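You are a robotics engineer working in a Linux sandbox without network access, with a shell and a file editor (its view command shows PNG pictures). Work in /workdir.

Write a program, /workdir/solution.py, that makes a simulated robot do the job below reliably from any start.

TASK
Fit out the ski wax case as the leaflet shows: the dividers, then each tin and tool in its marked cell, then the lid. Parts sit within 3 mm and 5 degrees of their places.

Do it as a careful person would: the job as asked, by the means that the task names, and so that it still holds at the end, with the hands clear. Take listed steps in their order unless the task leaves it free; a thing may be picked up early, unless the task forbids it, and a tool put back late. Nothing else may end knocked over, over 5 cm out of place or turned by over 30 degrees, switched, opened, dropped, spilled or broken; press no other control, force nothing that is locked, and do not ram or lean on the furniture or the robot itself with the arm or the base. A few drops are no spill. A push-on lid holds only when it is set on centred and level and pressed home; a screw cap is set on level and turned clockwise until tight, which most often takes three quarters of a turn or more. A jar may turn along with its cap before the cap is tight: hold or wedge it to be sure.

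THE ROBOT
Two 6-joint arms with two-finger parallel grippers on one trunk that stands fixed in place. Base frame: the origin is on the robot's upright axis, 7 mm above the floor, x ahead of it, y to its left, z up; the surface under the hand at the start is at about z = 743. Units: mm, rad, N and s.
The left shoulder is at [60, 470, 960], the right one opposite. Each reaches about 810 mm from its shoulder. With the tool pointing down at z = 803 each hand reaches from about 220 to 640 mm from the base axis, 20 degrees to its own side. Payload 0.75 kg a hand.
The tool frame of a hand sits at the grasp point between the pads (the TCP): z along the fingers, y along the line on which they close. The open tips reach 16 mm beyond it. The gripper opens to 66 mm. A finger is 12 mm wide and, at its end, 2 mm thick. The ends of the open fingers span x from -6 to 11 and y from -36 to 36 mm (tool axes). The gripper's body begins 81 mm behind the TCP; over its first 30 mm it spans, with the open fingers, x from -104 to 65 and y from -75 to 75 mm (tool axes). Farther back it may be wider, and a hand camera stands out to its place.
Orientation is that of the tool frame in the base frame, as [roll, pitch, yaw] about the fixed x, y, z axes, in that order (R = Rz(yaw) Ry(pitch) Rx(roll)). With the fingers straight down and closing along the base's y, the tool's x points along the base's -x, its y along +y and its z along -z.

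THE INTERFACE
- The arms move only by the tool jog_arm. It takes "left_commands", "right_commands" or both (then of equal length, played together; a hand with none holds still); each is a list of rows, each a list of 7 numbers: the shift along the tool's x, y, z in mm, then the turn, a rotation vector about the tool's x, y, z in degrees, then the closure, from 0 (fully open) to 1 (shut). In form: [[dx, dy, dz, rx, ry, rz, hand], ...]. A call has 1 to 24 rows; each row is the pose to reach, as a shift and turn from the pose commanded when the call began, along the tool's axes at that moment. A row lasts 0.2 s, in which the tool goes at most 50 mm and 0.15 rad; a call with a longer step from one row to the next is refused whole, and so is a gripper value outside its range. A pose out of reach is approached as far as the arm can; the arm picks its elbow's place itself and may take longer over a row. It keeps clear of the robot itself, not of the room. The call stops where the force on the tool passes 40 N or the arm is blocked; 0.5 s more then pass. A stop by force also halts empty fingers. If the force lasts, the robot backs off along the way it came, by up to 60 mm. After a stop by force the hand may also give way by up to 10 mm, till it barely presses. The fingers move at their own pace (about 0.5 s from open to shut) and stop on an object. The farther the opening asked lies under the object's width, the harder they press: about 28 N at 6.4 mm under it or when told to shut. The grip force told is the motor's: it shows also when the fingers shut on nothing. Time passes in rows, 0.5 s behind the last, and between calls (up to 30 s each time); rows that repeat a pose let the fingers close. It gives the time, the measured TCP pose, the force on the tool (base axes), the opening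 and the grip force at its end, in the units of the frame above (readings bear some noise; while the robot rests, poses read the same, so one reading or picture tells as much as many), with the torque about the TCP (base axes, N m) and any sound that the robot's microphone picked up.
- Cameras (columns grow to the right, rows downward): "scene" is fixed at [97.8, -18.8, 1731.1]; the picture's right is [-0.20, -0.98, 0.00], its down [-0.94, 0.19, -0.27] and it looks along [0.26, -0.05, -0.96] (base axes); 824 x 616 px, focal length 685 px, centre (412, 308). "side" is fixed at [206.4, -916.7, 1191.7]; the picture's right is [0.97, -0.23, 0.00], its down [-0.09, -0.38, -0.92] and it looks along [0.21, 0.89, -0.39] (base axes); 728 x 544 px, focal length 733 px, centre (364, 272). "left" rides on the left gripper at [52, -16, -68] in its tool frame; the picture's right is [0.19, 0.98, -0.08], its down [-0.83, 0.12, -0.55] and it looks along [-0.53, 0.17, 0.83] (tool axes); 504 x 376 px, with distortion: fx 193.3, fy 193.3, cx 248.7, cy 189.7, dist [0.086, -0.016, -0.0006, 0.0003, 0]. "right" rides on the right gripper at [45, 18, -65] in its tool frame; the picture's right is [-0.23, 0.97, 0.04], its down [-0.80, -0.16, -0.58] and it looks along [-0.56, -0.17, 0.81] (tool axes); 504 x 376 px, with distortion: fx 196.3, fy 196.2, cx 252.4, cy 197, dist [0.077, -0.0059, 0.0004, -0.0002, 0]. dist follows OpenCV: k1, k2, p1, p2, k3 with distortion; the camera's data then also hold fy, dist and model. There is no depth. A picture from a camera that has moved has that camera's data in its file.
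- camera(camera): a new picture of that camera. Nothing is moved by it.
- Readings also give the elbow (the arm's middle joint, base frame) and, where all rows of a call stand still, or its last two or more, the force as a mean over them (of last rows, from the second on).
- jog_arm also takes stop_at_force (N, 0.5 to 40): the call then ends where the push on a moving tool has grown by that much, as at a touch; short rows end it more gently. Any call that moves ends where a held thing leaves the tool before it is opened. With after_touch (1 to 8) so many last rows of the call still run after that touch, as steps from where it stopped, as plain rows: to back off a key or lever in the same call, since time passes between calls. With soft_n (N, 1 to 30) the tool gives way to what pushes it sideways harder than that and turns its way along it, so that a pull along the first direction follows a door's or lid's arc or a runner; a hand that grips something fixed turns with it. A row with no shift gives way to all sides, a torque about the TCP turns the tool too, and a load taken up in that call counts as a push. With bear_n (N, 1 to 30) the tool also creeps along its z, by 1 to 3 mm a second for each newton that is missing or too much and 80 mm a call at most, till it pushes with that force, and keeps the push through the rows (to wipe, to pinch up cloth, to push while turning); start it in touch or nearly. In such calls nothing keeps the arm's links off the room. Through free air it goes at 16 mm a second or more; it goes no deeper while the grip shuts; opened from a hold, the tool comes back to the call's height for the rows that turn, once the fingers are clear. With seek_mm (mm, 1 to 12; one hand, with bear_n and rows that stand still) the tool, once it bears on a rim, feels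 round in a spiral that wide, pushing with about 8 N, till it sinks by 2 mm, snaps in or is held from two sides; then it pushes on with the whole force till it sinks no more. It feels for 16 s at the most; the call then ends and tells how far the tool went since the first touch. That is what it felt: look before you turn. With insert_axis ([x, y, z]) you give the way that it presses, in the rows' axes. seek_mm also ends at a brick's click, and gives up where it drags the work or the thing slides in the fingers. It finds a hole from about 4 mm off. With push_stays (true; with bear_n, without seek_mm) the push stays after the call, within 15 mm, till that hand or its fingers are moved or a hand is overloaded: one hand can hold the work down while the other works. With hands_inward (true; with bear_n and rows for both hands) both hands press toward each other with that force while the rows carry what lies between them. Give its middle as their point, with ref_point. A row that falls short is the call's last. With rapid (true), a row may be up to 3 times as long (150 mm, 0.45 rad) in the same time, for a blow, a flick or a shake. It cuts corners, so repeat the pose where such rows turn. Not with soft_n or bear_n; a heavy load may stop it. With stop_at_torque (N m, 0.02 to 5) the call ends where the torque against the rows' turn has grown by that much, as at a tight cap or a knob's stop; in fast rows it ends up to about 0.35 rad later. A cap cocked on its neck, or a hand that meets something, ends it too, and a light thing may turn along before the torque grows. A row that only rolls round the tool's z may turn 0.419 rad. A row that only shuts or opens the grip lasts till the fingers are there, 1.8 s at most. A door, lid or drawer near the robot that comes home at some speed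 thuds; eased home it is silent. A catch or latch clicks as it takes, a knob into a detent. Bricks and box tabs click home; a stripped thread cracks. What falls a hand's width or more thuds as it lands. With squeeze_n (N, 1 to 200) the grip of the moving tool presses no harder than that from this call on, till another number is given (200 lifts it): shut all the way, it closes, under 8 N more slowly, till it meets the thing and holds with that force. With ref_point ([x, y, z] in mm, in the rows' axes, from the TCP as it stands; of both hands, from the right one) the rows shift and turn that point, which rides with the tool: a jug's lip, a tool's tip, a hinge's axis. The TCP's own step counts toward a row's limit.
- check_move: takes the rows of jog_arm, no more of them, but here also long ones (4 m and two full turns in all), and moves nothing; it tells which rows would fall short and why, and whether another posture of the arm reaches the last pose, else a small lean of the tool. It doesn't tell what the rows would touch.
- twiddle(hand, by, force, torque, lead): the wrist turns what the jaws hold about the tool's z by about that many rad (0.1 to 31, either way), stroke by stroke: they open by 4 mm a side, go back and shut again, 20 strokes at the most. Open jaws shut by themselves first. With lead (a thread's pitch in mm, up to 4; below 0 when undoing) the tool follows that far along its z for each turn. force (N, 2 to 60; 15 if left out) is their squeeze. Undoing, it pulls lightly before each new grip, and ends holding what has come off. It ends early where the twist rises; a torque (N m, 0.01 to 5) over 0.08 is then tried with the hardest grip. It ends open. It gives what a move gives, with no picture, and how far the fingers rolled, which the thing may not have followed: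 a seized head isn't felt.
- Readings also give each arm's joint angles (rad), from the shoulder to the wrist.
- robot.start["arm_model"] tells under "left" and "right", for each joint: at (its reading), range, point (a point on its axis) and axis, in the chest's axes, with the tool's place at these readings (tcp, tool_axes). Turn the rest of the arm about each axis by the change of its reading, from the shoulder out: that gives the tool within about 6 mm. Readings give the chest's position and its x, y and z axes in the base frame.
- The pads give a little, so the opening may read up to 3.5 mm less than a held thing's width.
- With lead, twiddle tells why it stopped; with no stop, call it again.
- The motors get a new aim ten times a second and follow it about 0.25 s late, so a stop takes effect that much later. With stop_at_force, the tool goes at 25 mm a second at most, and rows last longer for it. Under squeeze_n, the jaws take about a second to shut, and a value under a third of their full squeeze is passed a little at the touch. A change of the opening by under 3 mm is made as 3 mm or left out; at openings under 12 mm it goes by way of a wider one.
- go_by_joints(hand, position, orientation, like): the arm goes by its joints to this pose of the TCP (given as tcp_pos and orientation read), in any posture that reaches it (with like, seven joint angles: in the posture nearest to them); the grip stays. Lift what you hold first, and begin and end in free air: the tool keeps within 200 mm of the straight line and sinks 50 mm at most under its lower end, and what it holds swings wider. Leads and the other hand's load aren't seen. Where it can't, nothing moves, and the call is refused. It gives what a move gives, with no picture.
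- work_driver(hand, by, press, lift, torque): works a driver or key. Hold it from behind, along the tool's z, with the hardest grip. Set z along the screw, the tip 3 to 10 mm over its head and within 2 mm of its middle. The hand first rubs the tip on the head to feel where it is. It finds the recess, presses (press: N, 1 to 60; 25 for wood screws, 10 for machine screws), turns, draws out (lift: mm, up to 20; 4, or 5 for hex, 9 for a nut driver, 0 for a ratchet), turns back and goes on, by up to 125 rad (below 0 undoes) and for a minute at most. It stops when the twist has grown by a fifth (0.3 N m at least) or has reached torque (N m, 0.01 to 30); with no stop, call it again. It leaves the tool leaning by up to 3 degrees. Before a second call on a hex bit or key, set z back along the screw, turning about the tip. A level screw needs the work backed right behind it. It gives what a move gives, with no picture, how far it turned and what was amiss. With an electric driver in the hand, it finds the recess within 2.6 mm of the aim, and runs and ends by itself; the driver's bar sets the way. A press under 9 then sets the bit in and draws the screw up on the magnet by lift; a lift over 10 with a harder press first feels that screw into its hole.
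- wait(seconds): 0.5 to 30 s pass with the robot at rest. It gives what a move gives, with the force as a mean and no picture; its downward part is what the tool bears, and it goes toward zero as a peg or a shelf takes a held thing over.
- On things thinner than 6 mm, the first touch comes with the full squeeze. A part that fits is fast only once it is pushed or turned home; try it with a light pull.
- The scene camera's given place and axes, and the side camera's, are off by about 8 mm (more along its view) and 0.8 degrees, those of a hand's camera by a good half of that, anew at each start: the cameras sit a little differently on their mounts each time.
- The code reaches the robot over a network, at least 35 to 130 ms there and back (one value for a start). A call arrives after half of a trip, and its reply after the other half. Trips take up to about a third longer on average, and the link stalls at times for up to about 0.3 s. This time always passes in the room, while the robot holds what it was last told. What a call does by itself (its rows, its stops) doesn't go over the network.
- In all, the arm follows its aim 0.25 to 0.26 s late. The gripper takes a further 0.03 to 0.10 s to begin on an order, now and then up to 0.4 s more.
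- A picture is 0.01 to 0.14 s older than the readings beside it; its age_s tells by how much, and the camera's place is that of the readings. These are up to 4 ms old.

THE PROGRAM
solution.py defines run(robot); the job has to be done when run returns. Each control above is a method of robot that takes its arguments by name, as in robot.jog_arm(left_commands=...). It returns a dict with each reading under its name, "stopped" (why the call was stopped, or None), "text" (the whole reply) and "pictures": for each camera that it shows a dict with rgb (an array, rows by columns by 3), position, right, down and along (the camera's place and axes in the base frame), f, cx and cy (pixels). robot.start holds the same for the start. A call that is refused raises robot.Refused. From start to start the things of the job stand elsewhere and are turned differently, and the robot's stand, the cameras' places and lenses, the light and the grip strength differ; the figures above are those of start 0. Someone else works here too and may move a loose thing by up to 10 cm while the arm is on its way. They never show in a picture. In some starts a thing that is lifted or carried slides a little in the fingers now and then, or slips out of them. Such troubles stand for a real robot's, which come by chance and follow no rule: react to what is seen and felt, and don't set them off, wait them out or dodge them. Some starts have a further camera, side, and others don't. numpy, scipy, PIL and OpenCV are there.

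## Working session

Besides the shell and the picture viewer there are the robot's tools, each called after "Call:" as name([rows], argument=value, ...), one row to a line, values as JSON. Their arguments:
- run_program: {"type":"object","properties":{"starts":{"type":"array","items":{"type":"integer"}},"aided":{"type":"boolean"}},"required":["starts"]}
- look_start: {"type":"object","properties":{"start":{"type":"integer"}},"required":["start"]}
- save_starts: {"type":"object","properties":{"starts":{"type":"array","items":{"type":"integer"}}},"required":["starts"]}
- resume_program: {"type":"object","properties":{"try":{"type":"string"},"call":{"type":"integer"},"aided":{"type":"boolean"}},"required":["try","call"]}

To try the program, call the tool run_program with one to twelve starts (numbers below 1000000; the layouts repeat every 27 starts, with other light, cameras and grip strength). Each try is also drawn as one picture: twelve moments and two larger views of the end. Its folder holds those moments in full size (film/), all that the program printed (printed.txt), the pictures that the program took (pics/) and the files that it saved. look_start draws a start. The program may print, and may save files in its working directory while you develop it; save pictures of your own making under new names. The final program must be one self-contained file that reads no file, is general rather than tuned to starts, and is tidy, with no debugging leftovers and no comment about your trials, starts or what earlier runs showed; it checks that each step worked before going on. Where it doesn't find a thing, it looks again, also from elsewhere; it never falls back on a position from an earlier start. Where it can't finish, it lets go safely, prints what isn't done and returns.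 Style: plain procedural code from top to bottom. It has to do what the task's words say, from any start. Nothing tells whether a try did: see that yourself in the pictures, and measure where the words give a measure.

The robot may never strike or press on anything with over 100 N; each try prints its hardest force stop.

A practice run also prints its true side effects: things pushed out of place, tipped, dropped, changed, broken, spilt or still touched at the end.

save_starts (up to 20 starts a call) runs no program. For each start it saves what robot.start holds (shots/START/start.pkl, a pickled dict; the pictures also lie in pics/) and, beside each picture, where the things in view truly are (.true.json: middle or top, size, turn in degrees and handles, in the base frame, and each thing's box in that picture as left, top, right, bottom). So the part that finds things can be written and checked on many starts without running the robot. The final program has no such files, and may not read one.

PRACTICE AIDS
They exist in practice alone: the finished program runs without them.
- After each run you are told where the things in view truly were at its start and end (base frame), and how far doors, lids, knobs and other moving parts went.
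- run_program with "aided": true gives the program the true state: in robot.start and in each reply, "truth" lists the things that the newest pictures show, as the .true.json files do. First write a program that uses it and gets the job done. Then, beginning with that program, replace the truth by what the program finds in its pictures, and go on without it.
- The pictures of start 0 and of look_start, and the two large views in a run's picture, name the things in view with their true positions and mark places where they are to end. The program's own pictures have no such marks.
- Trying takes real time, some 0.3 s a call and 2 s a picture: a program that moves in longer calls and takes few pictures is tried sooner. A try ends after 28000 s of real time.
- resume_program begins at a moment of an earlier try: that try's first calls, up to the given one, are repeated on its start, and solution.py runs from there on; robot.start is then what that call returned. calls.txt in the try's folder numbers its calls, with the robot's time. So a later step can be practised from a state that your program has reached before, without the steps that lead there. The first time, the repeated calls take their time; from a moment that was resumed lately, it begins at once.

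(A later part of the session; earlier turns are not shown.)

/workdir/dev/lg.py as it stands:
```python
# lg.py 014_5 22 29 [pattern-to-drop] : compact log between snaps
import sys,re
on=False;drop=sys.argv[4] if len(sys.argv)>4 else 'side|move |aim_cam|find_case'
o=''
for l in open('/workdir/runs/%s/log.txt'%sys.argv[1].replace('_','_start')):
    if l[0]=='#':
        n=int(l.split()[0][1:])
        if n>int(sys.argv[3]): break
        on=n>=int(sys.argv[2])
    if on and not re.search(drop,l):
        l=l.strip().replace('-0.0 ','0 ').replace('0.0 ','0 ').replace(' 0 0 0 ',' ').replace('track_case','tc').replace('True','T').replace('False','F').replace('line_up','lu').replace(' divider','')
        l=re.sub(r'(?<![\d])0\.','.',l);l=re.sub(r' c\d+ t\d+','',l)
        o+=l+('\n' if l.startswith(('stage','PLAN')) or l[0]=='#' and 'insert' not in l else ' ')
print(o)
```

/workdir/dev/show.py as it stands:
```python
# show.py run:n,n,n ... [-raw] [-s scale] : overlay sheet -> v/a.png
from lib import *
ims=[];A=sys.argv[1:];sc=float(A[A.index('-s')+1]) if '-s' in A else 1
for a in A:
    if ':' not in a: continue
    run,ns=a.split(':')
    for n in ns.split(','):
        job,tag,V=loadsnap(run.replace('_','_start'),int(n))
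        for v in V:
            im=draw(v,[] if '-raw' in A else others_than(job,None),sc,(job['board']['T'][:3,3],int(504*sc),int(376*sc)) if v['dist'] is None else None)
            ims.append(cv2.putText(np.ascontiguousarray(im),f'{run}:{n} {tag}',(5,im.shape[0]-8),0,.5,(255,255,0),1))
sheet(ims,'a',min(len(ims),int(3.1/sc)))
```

Call:
run_program(starts=[22,35,41,44,46,47,48,49,50,51,52,53], aided=true)

```text
start 22: the program ran to its end; ended at 1014 s after 650 calls; force stops 0; side effects: none; picture: runs/022_start22/film.png
truly, at the start (base frame, mm): long divider middle [267.0, 163.0, 769.0], turned 88.0 degrees; short divider middle [351.0, 161.0, 769.0], turned -114.0 degrees; long divider middle [309.0, 162.0, 769.0], turned 88.0 degrees; short divider middle [394.0, 160.0, 769.0], turned 88.0 degrees; white wax tin middle [512.0, 68.0, 782.0], turned -135.0 degrees; green wax tin middle [449.0, 208.0, 782.0], turned -103.0 degrees; blue wax tin middle [515.0, 221.0, 782.0], turned -92.0 degrees; purple wax tin middle [577.0, 189.0, 775.0], turned -140.0 degrees; red wax tin middle [439.0, 142.0, 782.0], turned -135.0 degrees; yellow wax tin middle [412.0, 70.0, 782.0], turned 174.0 degrees; waxing cork middle [483.0, -13.0, 781.0], turned -92.0 degrees; black ski brush middle [480.0, -116.0, 781.0], turned -92.0 degrees; orange cleaner flask middle [267.0, -243.0, 783.0], turned 165.0 degrees; wax case lid middle [433.0, -340.0, 798.0], turned 64.0 degrees; ski wax case middle [341.0, -60.0, 772.0], turned -92.0 degrees; green project board middle [374.0, -61.0, 757.0], turned -92.0 degrees
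truly, at the end (base frame, mm): short divider middle [342.0, -22.0, 775.0], turned -2.0 degrees; long divider middle [361.0, -63.0, 775.0], turned -92.0 degrees; short divider middle [340.0, -65.0, 775.0], turned 178.0 degrees; white wax tin middle [384.0, -3.0, 788.0], turned -106.0 degrees; green wax tin middle [342.0, -1.0, 788.0], turned -118.0 degrees; blue wax tin middle [299.0, 1.0, 788.0], turned -84.0 degrees; purple wax tin middle [383.0, -44.0, 788.0], turned 142.0 degrees; red wax tin middle [341.0, -43.0, 788.0], turned 122.0 degrees; yellow wax tin middle [298.0, -42.0, 788.0], turned 165.0 degrees; waxing cork middle [382.0, -105.0, 786.0], turned 88.0 degrees; black ski brush middle [298.0, -103.0, 786.0], turned -92.0 degrees; orange cleaner flask middle [338.0, -104.0, 789.0], turned 88.0 degrees; wax case lid middle [340.0, -63.0, 804.0], turned 88.0 degrees
The case is fitted out and closed.

start 35: the program ran to its end; ended at 1209 s after 769 calls; force stops 0; side effects: none; picture: runs/022_start35/film.png
truly, at the start (base frame, mm): long divider middle [322.0, 21.0, 769.0], turned 86.0 degrees; short divider middle [422.0, 24.0, 769.0], turned 88.0 degrees; long divider middle [348.0, 33.0, 769.0], turned 84.0 degrees; short divider middle [452.0, 13.0, 769.0], turned -94.0 degrees; white wax tin middle [571.0, -69.0, 783.0], turned -47.0 degrees; green wax tin middle [568.0, 52.0, 783.0], turned -65.0 degrees; blue wax tin middle [506.0, -69.0, 783.0], turned -25.0 degrees; purple wax tin middle [689.0, 60.0, 775.0], turned -105.0 degrees; red wax tin middle [483.0, -13.0, 783.0], turned -127.0 degrees; yellow wax tin middle [513.0, 70.0, 783.0], turned 151.0 degrees; waxing cork middle [536.0, -166.0, 781.0],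 turned -94.0 degrees; black ski brush middle [530.0, -271.0, 781.0], turned -94.0 degrees; orange cleaner flask middle [251.0, -444.0, 782.0], turned -1.0 degrees; wax case lid middle [441.0, -439.0, 799.0], turned -108.0 degrees; ski wax case middle [389.0, -209.0, 772.0], turned -94.0 degrees; green project board middle [423.0, -211.0, 757.0], turned -94.0 degrees
truly, at the end (base frame, mm): long divider middle [417.0, -205.0, 775.0], turned -94.0 degrees; short divider middle [398.0, -164.0, 775.0], turned -4.0 degrees; long divider middle [374.0, -203.0, 775.0], turned -94.0 degrees; short divider middle [395.0, -207.0, 775.0], turned -4.0 degrees; white wax tin middle [441.0, -146.0, 789.0], turned -82.0 degrees; green wax tin middle [399.0, -142.0, 789.0], turned -99.0 degrees; blue wax tin middle [356.0, -139.0, 789.0], turned -47.0 degrees; purple wax tin middle [439.0, -187.0, 789.0], turned 91.0 degrees; red wax tin middle [397.0, -187.0, 789.0], turned -76.0 degrees; yellow wax tin middle [353.0, -183.0, 789.0], turned 101.0 degrees; waxing cork middle [435.0, -250.0, 787.0], turned -93.0 degrees; black ski brush middle [350.0, -245.0, 787.0], turned -94.0 degrees; orange cleaner flask middle [394.0, -247.0, 789.0], turned -93.0 degrees; wax case lid middle [395.0, -205.0, 805.0], turned -94.0 degrees; ski wax case middle [395.0, -204.0, 772.0], turned -94.0 degrees
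The case is fitted out and closed.

start 41: the program ran to its end; ended at 989 s after 645 calls; force stops 0; side effects: none; picture: runs/022_start41/film.png
truly, at the start (base frame, mm): long divider middle [280.0, 127.0, 774.0], turned 99.0 degrees; short divider middle [368.0, 140.0, 774.0], turned 99.0 degrees; long divider middle [324.0, 133.0, 774.0], turned 99.0 degrees; short divider middle [412.0, 147.0, 774.0], turned 99.0 degrees; white wax tin middle [512.0, 219.0, 788.0], turned -100.0 degrees; green wax tin middle [458.0, 207.0, 788.0], turned 132.0 degrees; blue wax tin middle [596.0, 223.0, 780.0], turned 44.0 degrees; purple wax tin middle [468.0, 133.0, 788.0], turned 90.0 degrees; red wax tin middle [488.0, 88.0, 788.0], turned -88.0 degrees; yellow wax tin middle [545.0, 180.0, 788.0], turned -112.0 degrees; waxing cork middle [536.0, -13.0, 786.0], turned -81.0 degrees; black ski brush middle [553.0, -121.0, 786.0], turned -81.0 degrees; orange cleaner flask middle [276.0, -208.0, 785.0], turned -72.0 degrees; wax case lid middle [517.0, -368.0, 805.0], turned 75.0 degrees; ski wax case middle [398.0, -90.0, 777.0], turned -81.0 degrees; green project board middle [433.0, -84.0, 762.0], turned -81.0 degrees
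truly, at the end (base frame, mm): long divider middle [376.0, -93.0, 780.0], turned -81.0 degrees; short divider middle [399.0, -92.0, 780.0], turned 9.0 degrees; long divider middle [420.0, -86.0, 780.0], turned -81.0 degrees; short divider middle [392.0, -48.0, 780.0], turned -171.0 degrees; white wax tin middle [431.0, -19.0, 794.0], turned -144.0 degrees; green wax tin middle [387.0, -27.0, 794.0], turned 176.0 degrees; blue wax tin middle [344.0, -33.0, 794.0], turned 29.0 degrees; purple wax tin middle [438.0, -64.0, 794.0], turned 106.0 degrees; red wax tin middle [395.0, -70.0, 794.0], turned -88.0 degrees; yellow wax tin middle [350.0, -77.0, 794.0], turned -112.0 degrees; waxing cork middle [448.0, -126.0, 792.0], turned -81.0 degrees; black ski brush middle [360.0, -141.0, 792.0], turned 98.0 degrees; orange cleaner flask middle [405.0, -134.0, 794.0], turned -81.0 degrees; wax case lid middle [399.0, -90.0, 811.0], turned 99.0 degrees
The case is fitted out and closed.

start 44: the program ran to its end; ended at 1397 s after 858 calls; force stops 0; side effects: none; picture: runs/022_start44/film.png
truly, at the start (base frame, mm): long divider middle [365.0, 222.0, 762.0], turned 104.0 degrees; short divider middle [448.0, 241.0, 762.0], turned 104.0 degrees; long divider middle [407.0, 232.0, 762.0], turned 104.0 degrees; short divider middle [473.0, 251.0, 762.0], turned 108.0 degrees; white wax tin middle [604.0, 187.0, 776.0], turned -97.0 degrees; green wax tin middle [644.0, 314.0, 768.0], turned -45.0 degrees; blue wax tin middle [579.0, 271.0, 776.0], turned 11.0 degrees; purple wax tin middle [544.0, 309.0, 776.0], turned -124.0 degrees; red wax tin middle [557.0, 174.0, 776.0], turned -109.0 degrees; yellow wax tin middle [511.0, 266.0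, 776.0], turned 173.0 degrees; waxing cork middle [622.0, 108.0, 774.0], turned -76.0 degrees; black ski brush middle [646.0, 6.0, 774.0], turned -76.0 degrees; orange cleaner flask middle [463.0, -228.0, 776.0], turned 35.0 degrees; wax case lid middle [628.0, -224.0, 792.0], turned -179.0 degrees; ski wax case middle [496.0, 24.0, 765.0], turned -76.0 degrees; green project board middle [528.0, 31.0, 750.0], turned -76.0 degrees
truly, at the end (base frame, mm): long divider middle [520.0, 17.0, 768.0], turned -76.0 degrees; short divider middle [489.0, 51.0, 768.0], turned 14.0 degrees; long divider middle [478.0, 7.0, 768.0], turned -76.0 degrees; short divider middle [500.0, 9.0, 768.0], turned 14.0 degrees; white wax tin middle [524.0, 82.0, 781.0], turned -131.0 degrees; green wax tin middle [485.0, 70.0, 781.0], turned -118.0 degrees; blue wax tin middle [443.0, 61.0, 781.0], turned 25.0 degrees; purple wax tin middle [536.0, 40.0, 781.0], turned -107.0 degrees; red wax tin middle [495.0, 29.0, 781.0], turned -137.0 degrees; yellow wax tin middle [454.0, 19.0, 781.0], turned 130.0 degrees; waxing cork middle [550.0, -20.0, 779.0], turned -76.0 degrees; black ski brush middle [468.0, -41.0, 779.0], turned -75.0 degrees; orange cleaner flask middle [510.0, -30.0, 782.0], turned 103.0 degrees; wax case lid middle [500.0, 12.0, 797.0], turned -76.0 degrees
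The case is fitted out and closed.

start 46: the program ran to its end; ended at 1052 s after 669 calls; force stops 0; side effects: none; picture: runs/022_start46/film.png
truly, at the start (base frame, mm): long divider middle [273.0, 218.0, 777.0], turned 93.0 degrees; short divider middle [361.0, 223.0, 777.0], turned 93.0 degrees; long divider middle [317.0, 221.0, 777.0], turned 93.0 degrees; short divider middle [405.0, 225.0, 777.0], turned 93.0 degrees; white wax tin middle [453.0, 205.0, 791.0], turned -169.0 degrees; green wax tin middle [632.0, 255.0, 783.0], turned -126.0 degrees; blue wax tin middle [442.0, 159.0, 791.0], turned -5.0 degrees; purple wax tin middle [522.0, 227.0, 791.0], turned -134.0 degrees; red wax tin middle [462.0, 257.0, 791.0], turned 56.0 degrees; yellow wax tin middle [514.0, 145.0, 791.0], turned 123.0 degrees; waxing cork middle [512.0, 55.0, 789.0], turned -87.0 degrees; black ski brush middle [517.0, -52.0, 789.0], turned -87.0 degrees; orange cleaner flask middle [285.0, -218.0, 792.0], turned -99.0 degrees; wax case lid middle [427.0, -272.0, 808.0], turned -176.0 degrees; ski wax case middle [368.0, -6.0, 780.0], turned -87.0 degrees; green project board middle [402.0, -4.0, 765.0], turned -87.0 degrees
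truly, at the end (base frame, mm): long divider middle [346.0, -7.0, 783.0], turned -87.0 degrees; short divider middle [368.0, -9.0, 783.0], turned -177.0 degrees; long divider middle [390.0, -5.0, 783.0], turned -87.0 degrees; short divider middle [366.0, 35.0, 783.0], turned -177.0 degrees; white wax tin middle [409.0, 60.0, 797.0], turned -154.0 degrees; green wax tin middle [367.0, 58.0, 797.0], turned -34.0 degrees; blue wax tin middle [320.0, 55.0, 797.0], turned 16.0 degrees; purple wax tin middle [410.0, 15.0, 797.0], turned -163.0 degrees; red wax tin middle [367.0, 13.0, 797.0], turned -50.0 degrees; yellow wax tin middle [323.0, 11.0, 797.0], turned 18.0 degrees; waxing cork middle [414.0, -47.0, 795.0], turned -87.0 degrees; black ski brush middle [325.0, -52.0, 795.0], turned 93.0 degrees; orange cleaner flask middle [369.0, -51.0, 797.0], turned -87.0 degrees; wax case lid middle [368.0, -6.0, 814.0], turned -87.0 degrees
The case is fitted out and closed.

start 47: the program ran to its end; ended at 1156 s after 743 calls; force stops 0; side effects: none; picture: runs/022_start47/film.png
truly, at the start (base frame, mm): long divider middle [301.0, 51.0, 764.0], turned 85.0 degrees; short divider middle [390.0, 44.0, 764.0], turned 85.0 degrees; long divider middle [323.0, 39.0, 764.0], turned 82.0 degrees; short divider middle [434.0, 40.0, 764.0], turned -73.0 degrees; white wax tin middle [466.0, 101.0, 777.0], turned 103.0 degrees; green wax tin middle [490.0, 41.0, 777.0], turned -27.0 degrees; blue wax tin middle [547.0, 10.0, 777.0], turned 147.0 degrees; purple wax tin middle [599.0, 44.0, 770.0], turned -102.0 degrees; red wax tin middle [512.0, -60.0, 777.0], turned -127.0 degrees; yellow wax tin middle [542.0, 85.0, 777.0], turned -53.0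 degrees; waxing cork middle [518.0, -147.0, 775.0], turned -95.0 degrees; black ski brush middle [508.0, -256.0, 775.0], turned -95.0 degrees; orange cleaner flask middle [289.0, -384.0, 778.0], turned -158.0 degrees; wax case lid middle [425.0, -497.0, 794.0], turned 128.0 degrees; ski wax case middle [365.0, -188.0, 767.0], turned -95.0 degrees; green project board middle [399.0, -191.0, 751.0], turned -95.0 degrees
truly, at the end (base frame, mm): long divider middle [389.0, -187.0, 769.0], turned -95.0 degrees; short divider middle [367.0, -188.0, 769.0], turned -5.0 degrees; long divider middle [345.0, -183.0, 769.0], turned -95.0 degrees; short divider middle [371.0, -143.0, 769.0], turned 175.0 degrees; white wax tin middle [417.0, -125.0, 783.0], turned 119.0 degrees; green wax tin middle [373.0, -121.0, 783.0], turned -85.0 degrees; blue wax tin middle [328.0, -116.0, 783.0], turned 147.0 degrees; purple wax tin middle [413.0, -169.0, 783.0], turned 120.0 degrees; red wax tin middle [369.0, -166.0, 783.0], turned -113.0 degrees; yellow wax tin middle [325.0, -162.0, 783.0], turned -98.0 degrees; waxing cork middle [407.0, -233.0, 781.0], turned -95.0 degrees; black ski brush middle [319.0, -226.0, 781.0], turned -95.0 degrees; orange cleaner flask middle [363.0, -229.0, 784.0], turned -95.0 degrees; wax case lid middle [368.0, -184.0, 800.0], turned 85.0 degrees
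The case is fitted out and closed.

start 48: the program ran to its end; ended at 1185 s after 743 calls; force stops 0; side effects: none; picture: runs/022_start48/film.png
truly, at the start (base frame, mm): long divider middle [280.0, 190.0, 771.0], turned 120.0 degrees; short divider middle [353.0, 232.0, 771.0], turned 120.0 degrees; long divider middle [316.0, 211.0, 771.0], turned 120.0 degrees; short divider middle [374.0, 250.0, 771.0], turned 121.0 degrees; white wax tin middle [454.0, 291.0, 785.0], turned -138.0 degrees; green wax tin middle [520.0, 257.0, 785.0], turned 17.0 degrees; blue wax tin middle [519.0, 380.0, 768.0], turned 125.0 degrees; purple wax tin middle [392.0, 323.0, 785.0], turned -92.0 degrees; red wax tin middle [569.0, 381.0, 777.0], turned 125.0 degrees; yellow wax tin middle [447.0, 228.0, 785.0], turned -24.0 degrees; waxing cork middle [556.0, 154.0, 783.0], turned -60.0 degrees; black ski brush middle [608.0, 65.0, 783.0], turned -60.0 degrees; orange cleaner flask middle [512.0, -274.0, 785.0], turned 27.0 degrees; wax case lid middle [653.0, -200.0, 801.0], turned -44.0 degrees; ski wax case middle [460.0, 39.0, 774.0], turned -60.0 degrees; green project board middle [488.0, 55.0, 760.0], turned -60.0 degrees
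truly, at the end (base frame, mm): long divider middle [479.0, 47.0, 777.0], turned -60.0 degrees; short divider middle [462.0, 34.0, 777.0], turned -150.0 degrees; long divider middle [442.0, 26.0, 777.0], turned -60.0 degrees; short divider middle [441.0, 71.0, 777.0], turned -150.0 degrees; white wax tin middle [467.0, 110.0, 790.0], turned -138.0 degrees; green wax tin middle [429.0, 90.0, 790.0], turned 50.0 degrees; blue wax tin middle [393.0, 68.0, 790.0], turned 108.0 degrees; purple wax tin middle [488.0, 73.0, 790.0], turned -119.0 degrees; red wax tin middle [452.0, 52.0, 790.0], turned -102.0 degrees; yellow wax tin middle [415.0, 31.0, 790.0], turned -41.0 degrees; waxing cork middle [519.0, 19.0, 788.0], turned -61.0 degrees; black ski brush middle [446.0, -21.0, 788.0], turned -60.0 degrees; orange cleaner flask middle [482.0, 0.0, 791.0], turned 118.0 degrees; wax case lid middle [460.0, 35.0, 806.0], turned -60.0 degrees
The case is fitted out and closed.

start 49: the program ran to its end; ended at 1042 s after 650 calls; force stops 0; side effects: none; picture: runs/022_start49/film.png
truly, at the start (base frame, mm): long divider middle [267.0, 163.0, 769.0], turned 88.0 degrees; short divider middle [351.0, 161.0, 769.0], turned -114.0 degrees; long divider middle [309.0, 162.0, 769.0], turned 88.0 degrees; short divider middle [394.0, 160.0, 769.0], turned 88.0 degrees; white wax tin middle [512.0, 68.0, 782.0], turned -135.0 degrees; green wax tin middle [449.0, 208.0, 782.0], turned -103.0 degrees; blue wax tin middle [515.0, 221.0, 782.0], turned -92.0 degrees; purple wax tin middle [577.0, 189.0, 775.0], turned -140.0 degrees; red wax tin middle [439.0, 142.0, 782.0], turned -135.0 degrees; yellow wax tin middle [412.0, 70.0, 782.0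], turned 174.0 degrees; waxing cork middle [483.0, -13.0, 781.0], turned -92.0 degrees; black ski brush middle [480.0, -116.0, 781.0], turned -92.0 degrees; orange cleaner flask middle [267.0, -243.0, 783.0], turned 165.0 degrees; wax case lid middle [433.0, -340.0, 798.0], turned 64.0 degrees; ski wax case middle [341.0, -60.0, 772.0], turned -92.0 degrees; green project board middle [374.0, -61.0, 757.0], turned -92.0 degrees
truly, at the end (base frame, mm): long divider middle [362.0, -62.0, 775.0], turned -91.0 degrees; short divider middle [341.0, -22.0, 775.0], turned -1.0 degrees; long divider middle [320.0, -61.0, 775.0], turned -91.0 degrees; short divider middle [341.0, -65.0, 775.0], turned 179.0 degrees; white wax tin middle [384.0, -2.0, 788.0], turned -149.0 degrees; green wax tin middle [342.0, -1.0, 788.0], turned -99.0 degrees; blue wax tin middle [299.0, -1.0, 788.0], turned -87.0 degrees; purple wax tin middle [384.0, -43.0, 788.0], turned 146.0 degrees; red wax tin middle [341.0, -43.0, 788.0], turned 139.0 degrees; yellow wax tin middle [299.0, -43.0, 788.0], turned 7.0 degrees; waxing cork middle [381.0, -105.0, 786.0], turned 90.0 degrees; black ski brush middle [298.0, -104.0, 786.0], turned -91.0 degrees; orange cleaner flask middle [339.0, -104.0, 789.0], turned 88.0 degrees; wax case lid middle [342.0, -62.0, 804.0], turned 89.0 degrees
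The case is fitted out and closed.

start 50: the program ran to its end; ended at 1025 s after 669 calls; force stops 0; side effects: none; picture: runs/022_start50/film.png
truly, at the start (base frame, mm): long divider middle [251.0, 270.0, 775.0], turned 103.0 degrees; short divider middle [318.0, 289.0, 775.0], turned 103.0 degrees; long divider middle [290.0, 290.0, 775.0], turned 103.0 degrees; short divider middle [361.0, 301.0, 775.0], turned 104.0 degrees; white wax tin middle [388.0, 376.0, 788.0], turned -109.0 degrees; green wax tin middle [452.0, 374.0, 788.0], turned -104.0 degrees; blue wax tin middle [576.0, 376.0, 780.0], turned -126.0 degrees; purple wax tin middle [465.0, 270.0, 788.0], turned 8.0 degrees; red wax tin middle [483.0, 315.0, 788.0], turned 179.0 degrees; yellow wax tin middle [420.0, 221.0, 788.0], turned 60.0 degrees; waxing cork middle [503.0, 154.0, 786.0], turned -77.0 degrees; black ski brush middle [526.0, 53.0, 786.0], turned -77.0 degrees; orange cleaner flask middle [311.0, -111.0, 788.0], turned -60.0 degrees; wax case lid middle [507.0, -147.0, 804.0], turned -173.0 degrees; ski wax case middle [377.0, 73.0, 777.0], turned -77.0 degrees; green project board middle [409.0, 80.0, 763.0], turned -77.0 degrees
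truly, at the end (base frame, mm): long divider middle [399.0, 75.0, 780.0], turned -77.0 degrees; short divider middle [379.0, 67.0, 780.0], turned -167.0 degrees; long divider middle [358.0, 65.0, 780.0], turned -77.0 degrees; short divider middle [369.0, 108.0, 780.0], turned -167.0 degrees; white wax tin middle [405.0, 139.0, 793.0], turned -159.0 degrees; green wax tin middle [364.0, 129.0, 793.0], turned -92.0 degrees; blue wax tin middle [323.0, 120.0, 793.0], turned -34.0 degrees; purple wax tin middle [414.0, 98.0, 793.0], turned 35.0 degrees; red wax tin middle [374.0, 89.0, 793.0], turned 100.0 degrees; yellow wax tin middle [333.0, 79.0, 793.0], turned -15.0 degrees; waxing cork middle [429.0, 40.0, 791.0], turned -77.0 degrees; black ski brush middle [346.0, 20.0, 791.0], turned -77.0 degrees; orange cleaner flask middle [387.0, 28.0, 794.0], turned -77.0 degrees; wax case lid middle [379.0, 70.0, 809.0], turned 103.0 degrees
The case is fitted out and closed.

start 51: the program ran to its end; ended at 1071 s after 679 calls; force stops 0; side effects: none; picture: runs/022_start51/film.png
truly, at the start (base frame, mm): long divider middle [281.0, 117.0, 774.0], turned 80.0 degrees; short divider middle [368.0, 102.0, 774.0], turned -100.0 degrees; long divider middle [324.0, 109.0, 774.0], turned 80.0 degrees; short divider middle [411.0, 94.0, 774.0], turned 80.0 degrees; white wax tin middle [539.0, 119.0, 788.0], turned -123.0 degrees; green wax tin middle [468.0, 55.0, 788.0], turned 86.0 degrees; blue wax tin middle [647.0, 120.0, 780.0], turned 116.0 degrees; purple wax tin middle [459.0, 126.0, 788.0], turned -156.0 degrees; red wax tin middle [509.0, 10.0, 788.0], turned 123.0 degrees; yellow wax tin middle [459.0, 4.0, 788.0], turned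 -159.0 degrees; waxing cork middle [477.0, -97.0, 786.0], turned -100.0 degrees; black ski brush middle [458.0, -204.0, 786.0], turned -100.0 degrees; orange cleaner flask middle [220.0, -264.0, 788.0], turned 76.0 degrees; wax case lid middle [346.0, -362.0, 804.0], turned 101.0 degrees; ski wax case middle [322.0, -125.0, 777.0], turned -100.0 degrees; green project board middle [356.0, -131.0, 762.0], turned -100.0 degrees
truly, at the end (base frame, mm): long divider middle [345.0, -128.0, 780.0], turned -100.0 degrees; short divider middle [331.0, -84.0, 780.0], turned -10.0 degrees; long divider middle [301.0, -121.0, 780.0], turned -100.0 degrees; short divider middle [323.0, -127.0, 780.0], turned -10.0 degrees; white wax tin middle [377.0, -70.0, 794.0], turned -138.0 degrees; green wax tin middle [334.0, -60.0, 794.0], turned 113.0 degrees; blue wax tin middle [291.0, -54.0, 794.0], turned 111.0 degrees; purple wax tin middle [370.0, -114.0, 794.0], turned -110.0 degrees; red wax tin middle [325.0, -107.0, 794.0], turned 123.0 degrees; yellow wax tin middle [284.0, -98.0, 794.0], turned 157.0 degrees; waxing cork middle [360.0, -177.0, 792.0], turned -100.0 degrees; black ski brush middle [272.0, -161.0, 792.0], turned -100.0 degrees; orange cleaner flask middle [315.0, -168.0, 794.0], turned 79.0 degrees; wax case lid middle [324.0, -125.0, 810.0], turned 80.0 degrees
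The case is fitted out and closed.

start 52: the program ran to its end; ended at 1498 s after 949 calls; force stops 0; side effects: none; picture: runs/022_start52/film.png
truly, at the start (base frame, mm): long divider middle [381.0, 119.0, 773.0], turned 96.0 degrees; short divider middle [464.0, 128.0, 773.0], turned 96.0 degrees; long divider middle [432.0, 109.0, 773.0], turned 103.0 degrees; short divider middle [505.0, 132.0, 773.0], turned 96.0 degrees; white wax tin middle [652.0, 222.0, 778.0], turned -54.0 degrees; green wax tin middle [597.0, 91.0, 786.0], turned -162.0 degrees; blue wax tin middle [551.0, 126.0, 786.0], turned -36.0 degrees; purple wax tin middle [546.0, 60.0, 786.0], turned 44.0 degrees; red wax tin middle [620.0, 134.0, 786.0], turned -104.0 degrees; yellow wax tin middle [563.0, 199.0, 786.0], turned -120.0 degrees; waxing cork middle [615.0, -23.0, 784.0], turned -84.0 degrees; black ski brush middle [627.0, -124.0, 784.0], turned -84.0 degrees; orange cleaner flask middle [371.0, -301.0, 783.0], turned 117.0 degrees; wax case lid middle [556.0, -310.0, 801.0], turned -169.0 degrees; ski wax case middle [483.0, -89.0, 775.0], turned -84.0 degrees; green project board middle [515.0, -85.0, 761.0], turned -84.0 degrees
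truly, at the end (base frame, mm): long divider middle [464.0, -90.0, 778.0], turned -84.0 degrees; short divider middle [481.0, -49.0, 778.0], turned -174.0 degrees; long divider middle [506.0, -85.0, 778.0], turned -84.0 degrees; short divider middle [486.0, -90.0, 778.0], turned -174.0 degrees; white wax tin middle [520.0, -24.0, 791.0], turned -99.0 degrees; green wax tin middle [478.0, -27.0, 791.0], turned -163.0 degrees; blue wax tin middle [437.0, -33.0, 791.0], turned -52.0 degrees; purple wax tin middle [524.0, -66.0, 791.0], turned 14.0 degrees; red wax tin middle [482.0, -71.0, 791.0], turned -146.0 degrees; yellow wax tin middle [442.0, -75.0, 791.0], turned -168.0 degrees; waxing cork middle [531.0, -124.0, 789.0], turned -83.0 degrees; black ski brush middle [448.0, -133.0, 789.0], turned -83.0 degrees; orange cleaner flask middle [490.0, -130.0, 792.0], turned -84.0 degrees; wax case lid middle [485.0, -88.0, 807.0], turned -84.0 degrees
The case is fitted out and closed.

start 53: the program ran to its end; ended at 1260 s after 769 calls; force stops 0; side effects: none; picture: runs/022_start53/film.png
truly, at the start (base frame, mm): long divider middle [358.0, 106.0, 765.0], turned 90.0 degrees; short divider middle [444.0, 105.0, 765.0], turned 90.0 degrees; long divider middle [401.0, 105.0, 765.0], turned 90.0 degrees; short divider middle [486.0, 105.0, 765.0], turned 90.0 degrees; white wax tin middle [691.0, 155.0, 771.0], turned 71.0 degrees; green wax tin middle [596.0, 27.0, 778.0], turned -118.0 degrees; blue wax tin middle [602.0, 75.0, 778.0], turned -146.0 degrees; purple wax tin middle [529.0, 58.0, 778.0], turned -23.0 degrees; red wax tin middle [591.0, 168.0, 778.0], turned -8.0 degrees; yellow wax tin middle [538.0, 170.0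, 778.0], turned 46.0 degrees; waxing cork middle [581.0, -66.0, 776.0], turned -90.0 degrees; black ski brush middle [580.0, -170.0, 776.0], turned -90.0 degrees; orange cleaner flask middle [308.0, -209.0, 776.0], turned 121.0 degrees; wax case lid middle [544.0, -364.0, 794.0], turned 128.0 degrees; ski wax case middle [438.0, -117.0, 768.0], turned -90.0 degrees; green project board middle [471.0, -118.0, 753.0], turned -90.0 degrees
truly, at the end (base frame, mm): long divider middle [497.0, -75.0, 771.0], turned -93.0 degrees; short divider middle [445.0, 106.0, 765.0], turned 90.0 degrees; long divider middle [454.0, -73.0, 771.0], turned 87.0 degrees; short divider middle [366.0, 3.0, 765.0], turned 75.0 degrees; white wax tin middle [691.0, 155.0, 771.0], turned 71.0 degrees; green wax tin middle [597.0, 27.0, 778.0], turned -118.0 degrees; blue wax tin middle [603.0, 76.0, 778.0], turned -146.0 degrees; purple wax tin middle [530.0, 59.0, 778.0], turned -23.0 degrees; red wax tin middle [593.0, 168.0, 778.0], turned -8.0 degrees; yellow wax tin middle [540.0, 171.0, 778.0], turned 46.0 degrees; waxing cork middle [582.0, -65.0, 776.0], turned -90.0 degrees; black ski brush middle [581.0, -169.0, 776.0], turned -90.0 degrees; orange cleaner flask middle [307.0, -208.0, 776.0], turned 121.0 degrees; wax case lid middle [545.0, -363.0, 794.0], turned 128.0 degrees
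Not in place: short divider, short divider, white tin, green tin, blue tin, purple tin, red tin, yellow tin, cork, brush, flask, lid.
```

```bash
cd /workdir && python dev/sm.py 022; python dev/score.py 022 | cut -c1-200
```

```text
22: cal20/0.71 lon lon lon~ sho sho whi gre blu<STOPPED><LOST> blu pur red yel{-2,15,0°} cor bru fla lid | 1014s 18min
35: cal20/0.92 lon lon~{0,-1,5°}~~~ sho~~~ sho whi gre blu red yel* yel pur*(11) pur cor bru fla lid~ | 1209s 23min
41: cal16/0.67 lon lon lon sho sho whi gre blu pur red yel cor bru fla lid~~ | 989s 19min
44: cal20/0.78 lon lon{-3,11,-1°} lon sho~~~ sho~{4,1,-0°}~~ whi<STOPPED><LOST> gre blu whi*(13) whi pur yel red*(12) red cor*(20){5,1,-19°} cor bru*(20){-0,-1,8°} bru fla lid~~ | 1396s 26min
46: cal19/0.60 lon lon{-2,4,-3°} lon sho{0,1,-6°}~~ sho whi gre blu pur red{-1,14,0°} yel?#83 yel cor bru fla lid | 1052s 20min
47: cal20/0.76 lon lon sho{-8,9,-0°} sho{1,4,0°}{0,-0,-4°}~~~ whi gre blu red yel* yel pur* pur{4,-3,19°} cor bru fla lid | 1156s 21min
48: cal20/0.78 lon lon lon sho sho whi gre blu*(9) blu blu pur yel red*?#94 red cor bru fla lid{2,7,1°}~ | 1184s 22min
49: cal20/0.56 lon lon lon sho{0,-0,-4°}~~{0,-0,-5°}~ sho whi gre blu pur red yel cor bru fla lid | 1041s 20min
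50: cal20/0.74 lon lon~ lon~~ sho~~~~ sho whi gre blu pur red yel cor bru fla lid?#119 lid | 1025s 20min
51: cal18/0.70 lon lon{0,-0,-5°}~{0,-0,-5°}~~ lon sho~ sho~ whi gre blu pur red yel cor bru fla lid | 1070s 20min
52: cal20/0.73 lon lon* lon lon*(11)<stuck>{-0,-1,6°} lon lon sho* sho{-0,2,5°}~~ sho* sho whi?#64 whi gre blu red yel* yel pur* pur bru*(13) bru<STOPPED><LOST> bru cor*(19){-4,1,14°} cor{-2,1,6°} fla lid | 1498s 27min
53: cal20/0.72 lon lon lon{-2,4,-4°} sho*{1,1,-6°}{5,4,10°} sho~~~{-0,-0,4°}<GIVEUP> sho~~~~~~<GIVEUP> sho* sho~~~~~<GIVEUP> sho~~~<GIVEUP> sho* sho~~~<GIVEUP> sho*(12) sho{1,4,4°}~~~<GIVEUP> sho~~~<GIVEUP> sho* sho sho{-0,0,4°}~~~<GIVEUP> | 1260s 30min
22 case moves: 0 | | lon0.9 lon1.2 sho0.6 sho0.9 whi1.4 gre1.2 blu2.0 pur1.5 red0.9 yel1.3 cor0.8 bru0.8 fla1.6 lid1.4
35 case moves: 3 | red wa#025:67/0° | lon0.8 lon0.7 sho0.3 sho0.2 whi1.6 gre0.4 blu0.3 red1.8 yel0.7 pur1.4 cor0.2 bru1.4 fla2.0 lid1.0
41 case moves: 0 | | lon0.5 lon0.5 sho1.2 sho1.1 whi1.6 gre1.1 blu1.2 pur0.8 red1.0 yel1.5 cor1.1 bru1.2 fla0.2 lid1.0
44 case moves: 5 | waxing#051:19/0° | lon0.3 lon0.3 sho0.4 sho0.4 gre1.7 blu0.4 whi1.7 pur0.3 yel1.2 red1.1 cor1.2 bru1.1 fla0.8 lid1.0
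46 case moves: 0 | yellow#083:50/0° | lon0.2 lon0.2 sho0.2 sho0.2 whi1.0 gre2.6 blu1.0 pur0.9 red0.0 yel0.3 cor0.5 bru1.5 fla1.7 lid0.0
47 case moves: 1 | | lon0.3 lon0.3 sho0.5 sho0.3 whi0.2 gre0.4 blu1.2 red0.5 yel0.9 pur0.6 cor0.9 bru0.6 fla0.6 lid1.4
48 case moves: 1 | yellow#068:3/0° yellow#072:8/0° red wa#094:65/0° | lon0.9 lon0.5 sho0.8 sho0.6 whi0.4 gre2.2 blu1.2 pur0.5 yel0.3 red0.2 cor1.5 bru1.0 fla0.7 lid1.4
49 case moves: 1 | | lon0.7 lon0.4 sho0.8 sho0.2 whi0.4 gre0.3 blu0.8 pur1.4 red0.7 yel0.1 cor1.6 bru0.4 fla1.3 lid1.0
50 case moves: 1 | wax ca#119:72/0° | lon0.6 lon0.5 sho0.3 sho0.5 whi0.8 gre0.5 blu0.8 pur1.2 red1.2 yel0.7 cor1.6 bru0.7 fla1.1 lid1.0
51 case moves: 1 | | lon1.5 lon0.7 sho0.6 sho0.5 whi1.5 gre2.0 blu0.5 pur1.4 red3.0 yel0.5 cor1.9 bru1.5 fla1.5 lid1.0
52 case moves: 1 | white #064:61/0° | lon0.9 lon0.3 sho0.7 sho0.7 whi0.8 gre1.0 blu1.1 red2.3 yel1.6 pur1.4 bru0.2 cor0.2 fla1.7 lid1.0
53 case moves: 25 | | lon1.2 lon1.1 TILT orange cleaner flask 10
```

```bash
cd /workdir; cp -r src src_v34; grep -n "^#" runs/022_start53/log.txt | grep -vE "insert|last look" | cut -d' ' -f1,4- | cut -c1-110 | sed 's/^[0-9]*://' | grep -v survey | head -24; python dev/lg.py 022_53 14 48 'side|move |aim_cam|find_case|line_up|held' | cut -c1-170
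```

```text
#2 pick long divider True
#10 placed long divider True (0.62 0.63) [-0.4 0.5 -0.1 1.4 0.1 0.2] 0.37 0.90
#12 pick long divider True
#14 pick long divider True
#21 placed long divider True (0.81 0.83) [-0.7 0.8 -0.1 0.9 0.3 0.2] 0.79 0.97
#23 pick short divider True
#25 down short divider
#26 down short divider
#28 pick short divider True
#54 down short divider
#55 down short divider
#57 pick short divider True
#82 down short divider
#83 down short divider
#85 pick short divider True
#96 down short divider
#97 down short divider
#99 pick short divider True
#122 down short divider
#123 down short divider
#125 pick short divider True
#127 pick short divider True
#140 down short divider
#141 down short divider
#14 pick long T
refine long 2 .80 1.00 .78 [.3 .5 1.1] .59 #15 last look T
gripped 3.80 4.74 [.2 .2 .6 0 0 -.0] tc T .83 [.4 .3 .3 0 0 .3] #16 insert long stage 75 0 52.27 [2.2 -1.7 47.0 -.5 3.6 -.0] [-6.2 -6.0 .0]
tc T .82 [0 0 .0] #17 insert long stage 35.65 0 32.45 [.9 -.3 32.1 -.1 .3 .2] [1.9 2.5 1.3]
tc T .79 [.1 -.2 -.2] #18 insert long stage 17.65 0 14.11 [1.0 -.4 13.8 -.2 .2 .1] [2.9 3.6 2.3]
tc T .82 [0 .1 -.1 0 0 .0] #19 insert long stage 5.11 0 .80 [1.0 -.5 .6 -.3 -.2 .1] [1.1 1.4 2.3]
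tc T .81 [-.5 .6 -.1 0 0 -.1] #20 insert long stage -3 0 .54 [-.1 .4 .2 .6 .2 .3] [-1.2 .2 14.5]
centre [.4 .1 .2] tc T .85 [-.3 .4 -.1 0 0 .1] #21 placed long T (.81 .83) [-.7 .8 -.1 .9 .3 .2] .79 .97
#22 survey (.62 .56 .76 .71 .75 .77 .70 .88 .78 .56 .84 .73)
PLAN (short left 4.51 2 13.74 15.00 .00 [-7.6 0 3.8])
refine short 1 .96 1.00 .90 [1.5 .9 -1.0] -1.68 refine short 1 .70 1.00 .67 [.9 .3 -.2] -.79 #23 pick short T
refine short 1 .61 1.00 .66 [-.2 -.3 1.2] .02 #24 last look T
gripped 3.80 4.74 [0 1.0 .5 0 0 -.0] #25 down short
#26 down short
refine short 1 1.00 1.00 .85 [.7 2.6 .7] 5.60 #27 survey (.93 .60 .77 .74 .82 .81 .67 .89 .78 .60 .75 .74)
PLAN (short right .79 1 14.74 .00 .00 [0 0 3.8])
refine short 1 .97 1.00 .91 [.2 -1.4 -1.0] 4.32 #28 pick short T
refine short 1 1.00 1.00 .62 [.5 0 -1.3] 2.35 #29 last look T
gripped 3.80 4.74 [.5 -.8 -1.1 0 0 -.0] tc T .76 [0 .4 -.1 0 0 -.1] #30 insert short stage 75 0 54.22 [-.3 -.6 52.6 -.2 1.4 .6] [-6.3 -6.9 .2]
tc T .75 [-.3 -.4 -.2 0 0 -.0] #31 insert short stage 35.65 0 36.24 [.6 0 36.2 .1 0 -.1] [.7 1.0 2.2]
tc T .78 [.2 .5 .2 0 0 -.0] #32 insert short stage 17.65 0 20.19 [0 0 18.8 0 -1.2 -.0] [.6 -.1 1.1]
tc T .73 [0 -.1 .3 0 0 .1] #33 insert short stage 13.19 0 12.89 [-.4 .1 12.8 .2 0 -.1] [-1.8 -1.8 2.9]
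tc T .72 [-1.0 .8 -.1 0 0 -.0] #34 insert short stage 3.89 0 12.17 [.3 .4 11.7 .3 .4 .0] [-1.1 -1.5 16.8]
tc T .75 [-1.4 1.4 -.3 0 0 -.2] #35 insert short stage 3.17 1 14.32 [0 .4 10.6 .5 3.3 .1] [-8.2 -8.7 8.0]
tc T .72 [-1.3 .5 .3 0 0 .1] #36 insert short stage 5.32 2 12.88 [.4 .3 10.7 .3 1.9 .0] [-9.0 -8.2 5.7]
tc T .72 [-1.0 .9 .2 0 0 -.2] #37 insert short stage 3.88 3 11.35 [.6 0 10.9 .3 .4 .4] [-6.6 -6.1 7.9]
tc T .74 [-.4 .5 -.3 0 0 -.2] #38 insert short stage 2.35 4 10.99 [.6 .4 11.0 .3 0 .2] [-7.8 -9.2 10.1]
tc T .73 [-3.1 2.6 .1 0 0 -.3] #39 insert short stage -3 5 13.26 [.4 -.1 9.7 1.3 3.1 .2] [-4.3 -5.1 9.7]
GIVEUP 6 F [.9 .9 1.2 -.3 1.0 .9] #40 survey (.93 .59 .76 .73 .79 .80 .72 .91 .72 .61 .82 .72)
PLAN (short right .69 1 13.80 11.83 .11 [-.4 .1 5.1])
tc T .76 [.2 -.7 -.2 0 0 .2] #41 insert short stage 75 0 57.09 [.2 .2 55.4 .1 1.5 -.1] [-4.3 -6.1 1.1]
tc T .72 [-.1 .4 -.1 0 0 -.0] #42 insert short stage 35.65 0 34.91 [-1.5 -.5 34.6 .1 .2 -.2] [.1 -.3 1.8]
tc T .72 [-1.0 1.0 .1 0 0 -.2] #43 insert short stage 17.65 0 24.51 [.8 .6 23.0 .4 -1.3 .3] [-1.5 .9 15.7]
tc T .72 [1.8 -1.1 .1 0 0 .2] #44 insert short stage 17.51 1 25.23 [3.8 3.0 24.5 .4 -.6 -.2] [-4.4 -5.1 9.0]
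tc T .76 [-.5 .4 .1 0 0 -.1] #45 insert short stage 17.65 2 20.13 [-.4 .1 19.0 .4 -1.0 .1] [-2.5 -3.0 1.5]
tc T .75 [0 0 .3 0 0 .0] #46 insert short stage 13.13 2 13.02 [-.3 -.3 12.7 .2 -.3 -.1] [-4.3 -5.1 -.1]
tc T .72 [-1.8 1.6 -.3 0 0 .0] #47 insert short stage 4.02 0 12.30 [.6 .4 11.8 .5 -.4 .0] [-2.7 -1.3 13.5]
tc T .71 [-.7 .8 .2 0 0 -.1] #48 insert short stage 3.30 1 11.31 [.8 .3 11.3 .3 0 .2] [-6.4 -5.7 8.9]
tc T .68 [-1.3 1.1 -.2] 
```

```bash
cd /workdir && python dev/lg.py 022_53 1 13 'side|move |aim_cam|find_case|line_up' | cut -c1-200;  python dev/show.py 022_53:2,3,4,10 -s 1 | tail -1
```

```text
#1 survey (.62 .50 .61 .54 .77 .74 .73 .77 .70 .87 .78 .58 .85 .73)
PLAN (long right 3.08 1 14.74 30.00 .00 [18.0 0 3.8])
refine long 2 .67 .98 .83 [-.8 -1.8 1.1] .45 refine long 2 .61 .97 .76 [-.7 -1.1 .7] .53 refine short 1 .62 .99 .97 [-.6 .7 -.2] -.62 #2 pick long T
refine long 2 .63 .96 .72 [.2 .6 -.4] -1.01 #3 last look T
gripped 3.80 4.74 [1.3 .8 -.8 0 0 -.0] tc T .74 [-.4 -.4 .1] held (.54 .48 .43 .17 .15 .15 .32 .24 .11 .37 .37 .27 .21 .15 .16 .17 .06 .16) [-.8 0 1.7 0 -1.0 .0] 3.80 #4 insert long stage 75 0 54.50 [
tc T .70 [.1 .3 -.1] held (.51 .50 .46 .09 .14 .11 .19 .19 .14 .40 .41 .17 .20 .17 .18 .09 .14 .18) [-.5 -.2 .8 -.1 -.5 -.0] 3.80 #5 insert long stage 35.65 0 34.51 [-.8 -1.4 34.2 -.1 .2 .3] [1.2 .8 1
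tc T .66 [-.7 1.4 .2 0 0 .2] held (.54 .53 .48) [-.1 -.1 .1 0 -.1 .0] 3.80 #6 insert long stage 17.65 0 20.24 [-.7 .7 19.8 .3 .3 -.1] [-2.9 -1.1 1.8]
tc T .68 [-.2 -.1 .1 0 0 -.1] held (.55 .53 .48) [0 -.1 .5 0 .1 -.0] 3.80 #7 insert long stage 13.24 0 12.52 [0 .8 12.4 .1 -.1 .0] [-.8 -.9 1.6]
tc T .69 [-.4 0 .2] held (.55 .54 .49) [0 0 -.1 0 .1 -.1] 3.80 #8 insert long stage 3.52 0 3.74 [.5 .2 3.3 0 -.3 -.1] [1.0 .4 1.8]
tc T .72 [.2 .2 -.1 0 0 -.1] held (.57 .56 .52) [.3 0 -.3 0 .2 -.1] 3.80 #9 insert long stage -3 0 -.50 [0 0 -.7 .3 .1 -.1] [-.5 -.8 6.0]
centre [0 0 -.7] tc T .75 [0 -.4 -.1 0 0 -.2] #10 placed long T (.62 .63) [-.4 .5 -.1 1.4 .1 .2] .37 .90
#11 survey (.52 .59 .56 .76 .75 .77 .77 .70 .85 .75 .58 .83 .73)
PLAN (long right 1.95 1 14.74 22.50 .00 [18.0 0 3.8])
refine long 2 .72 1.00 .87 [.4 -.7 .7] .70 #12 pick long T
#13 survey (.59 .61 .55 .75 .75 .77 .77 .70 .85 .79 .59 .83 .73)
PLAN (long right 4.69 1 14.74 15.00 .00 [-12.3 0 3.8])
refine long 2 .66 1.00 .95 [-.4 2.9 -.8] .29 
```

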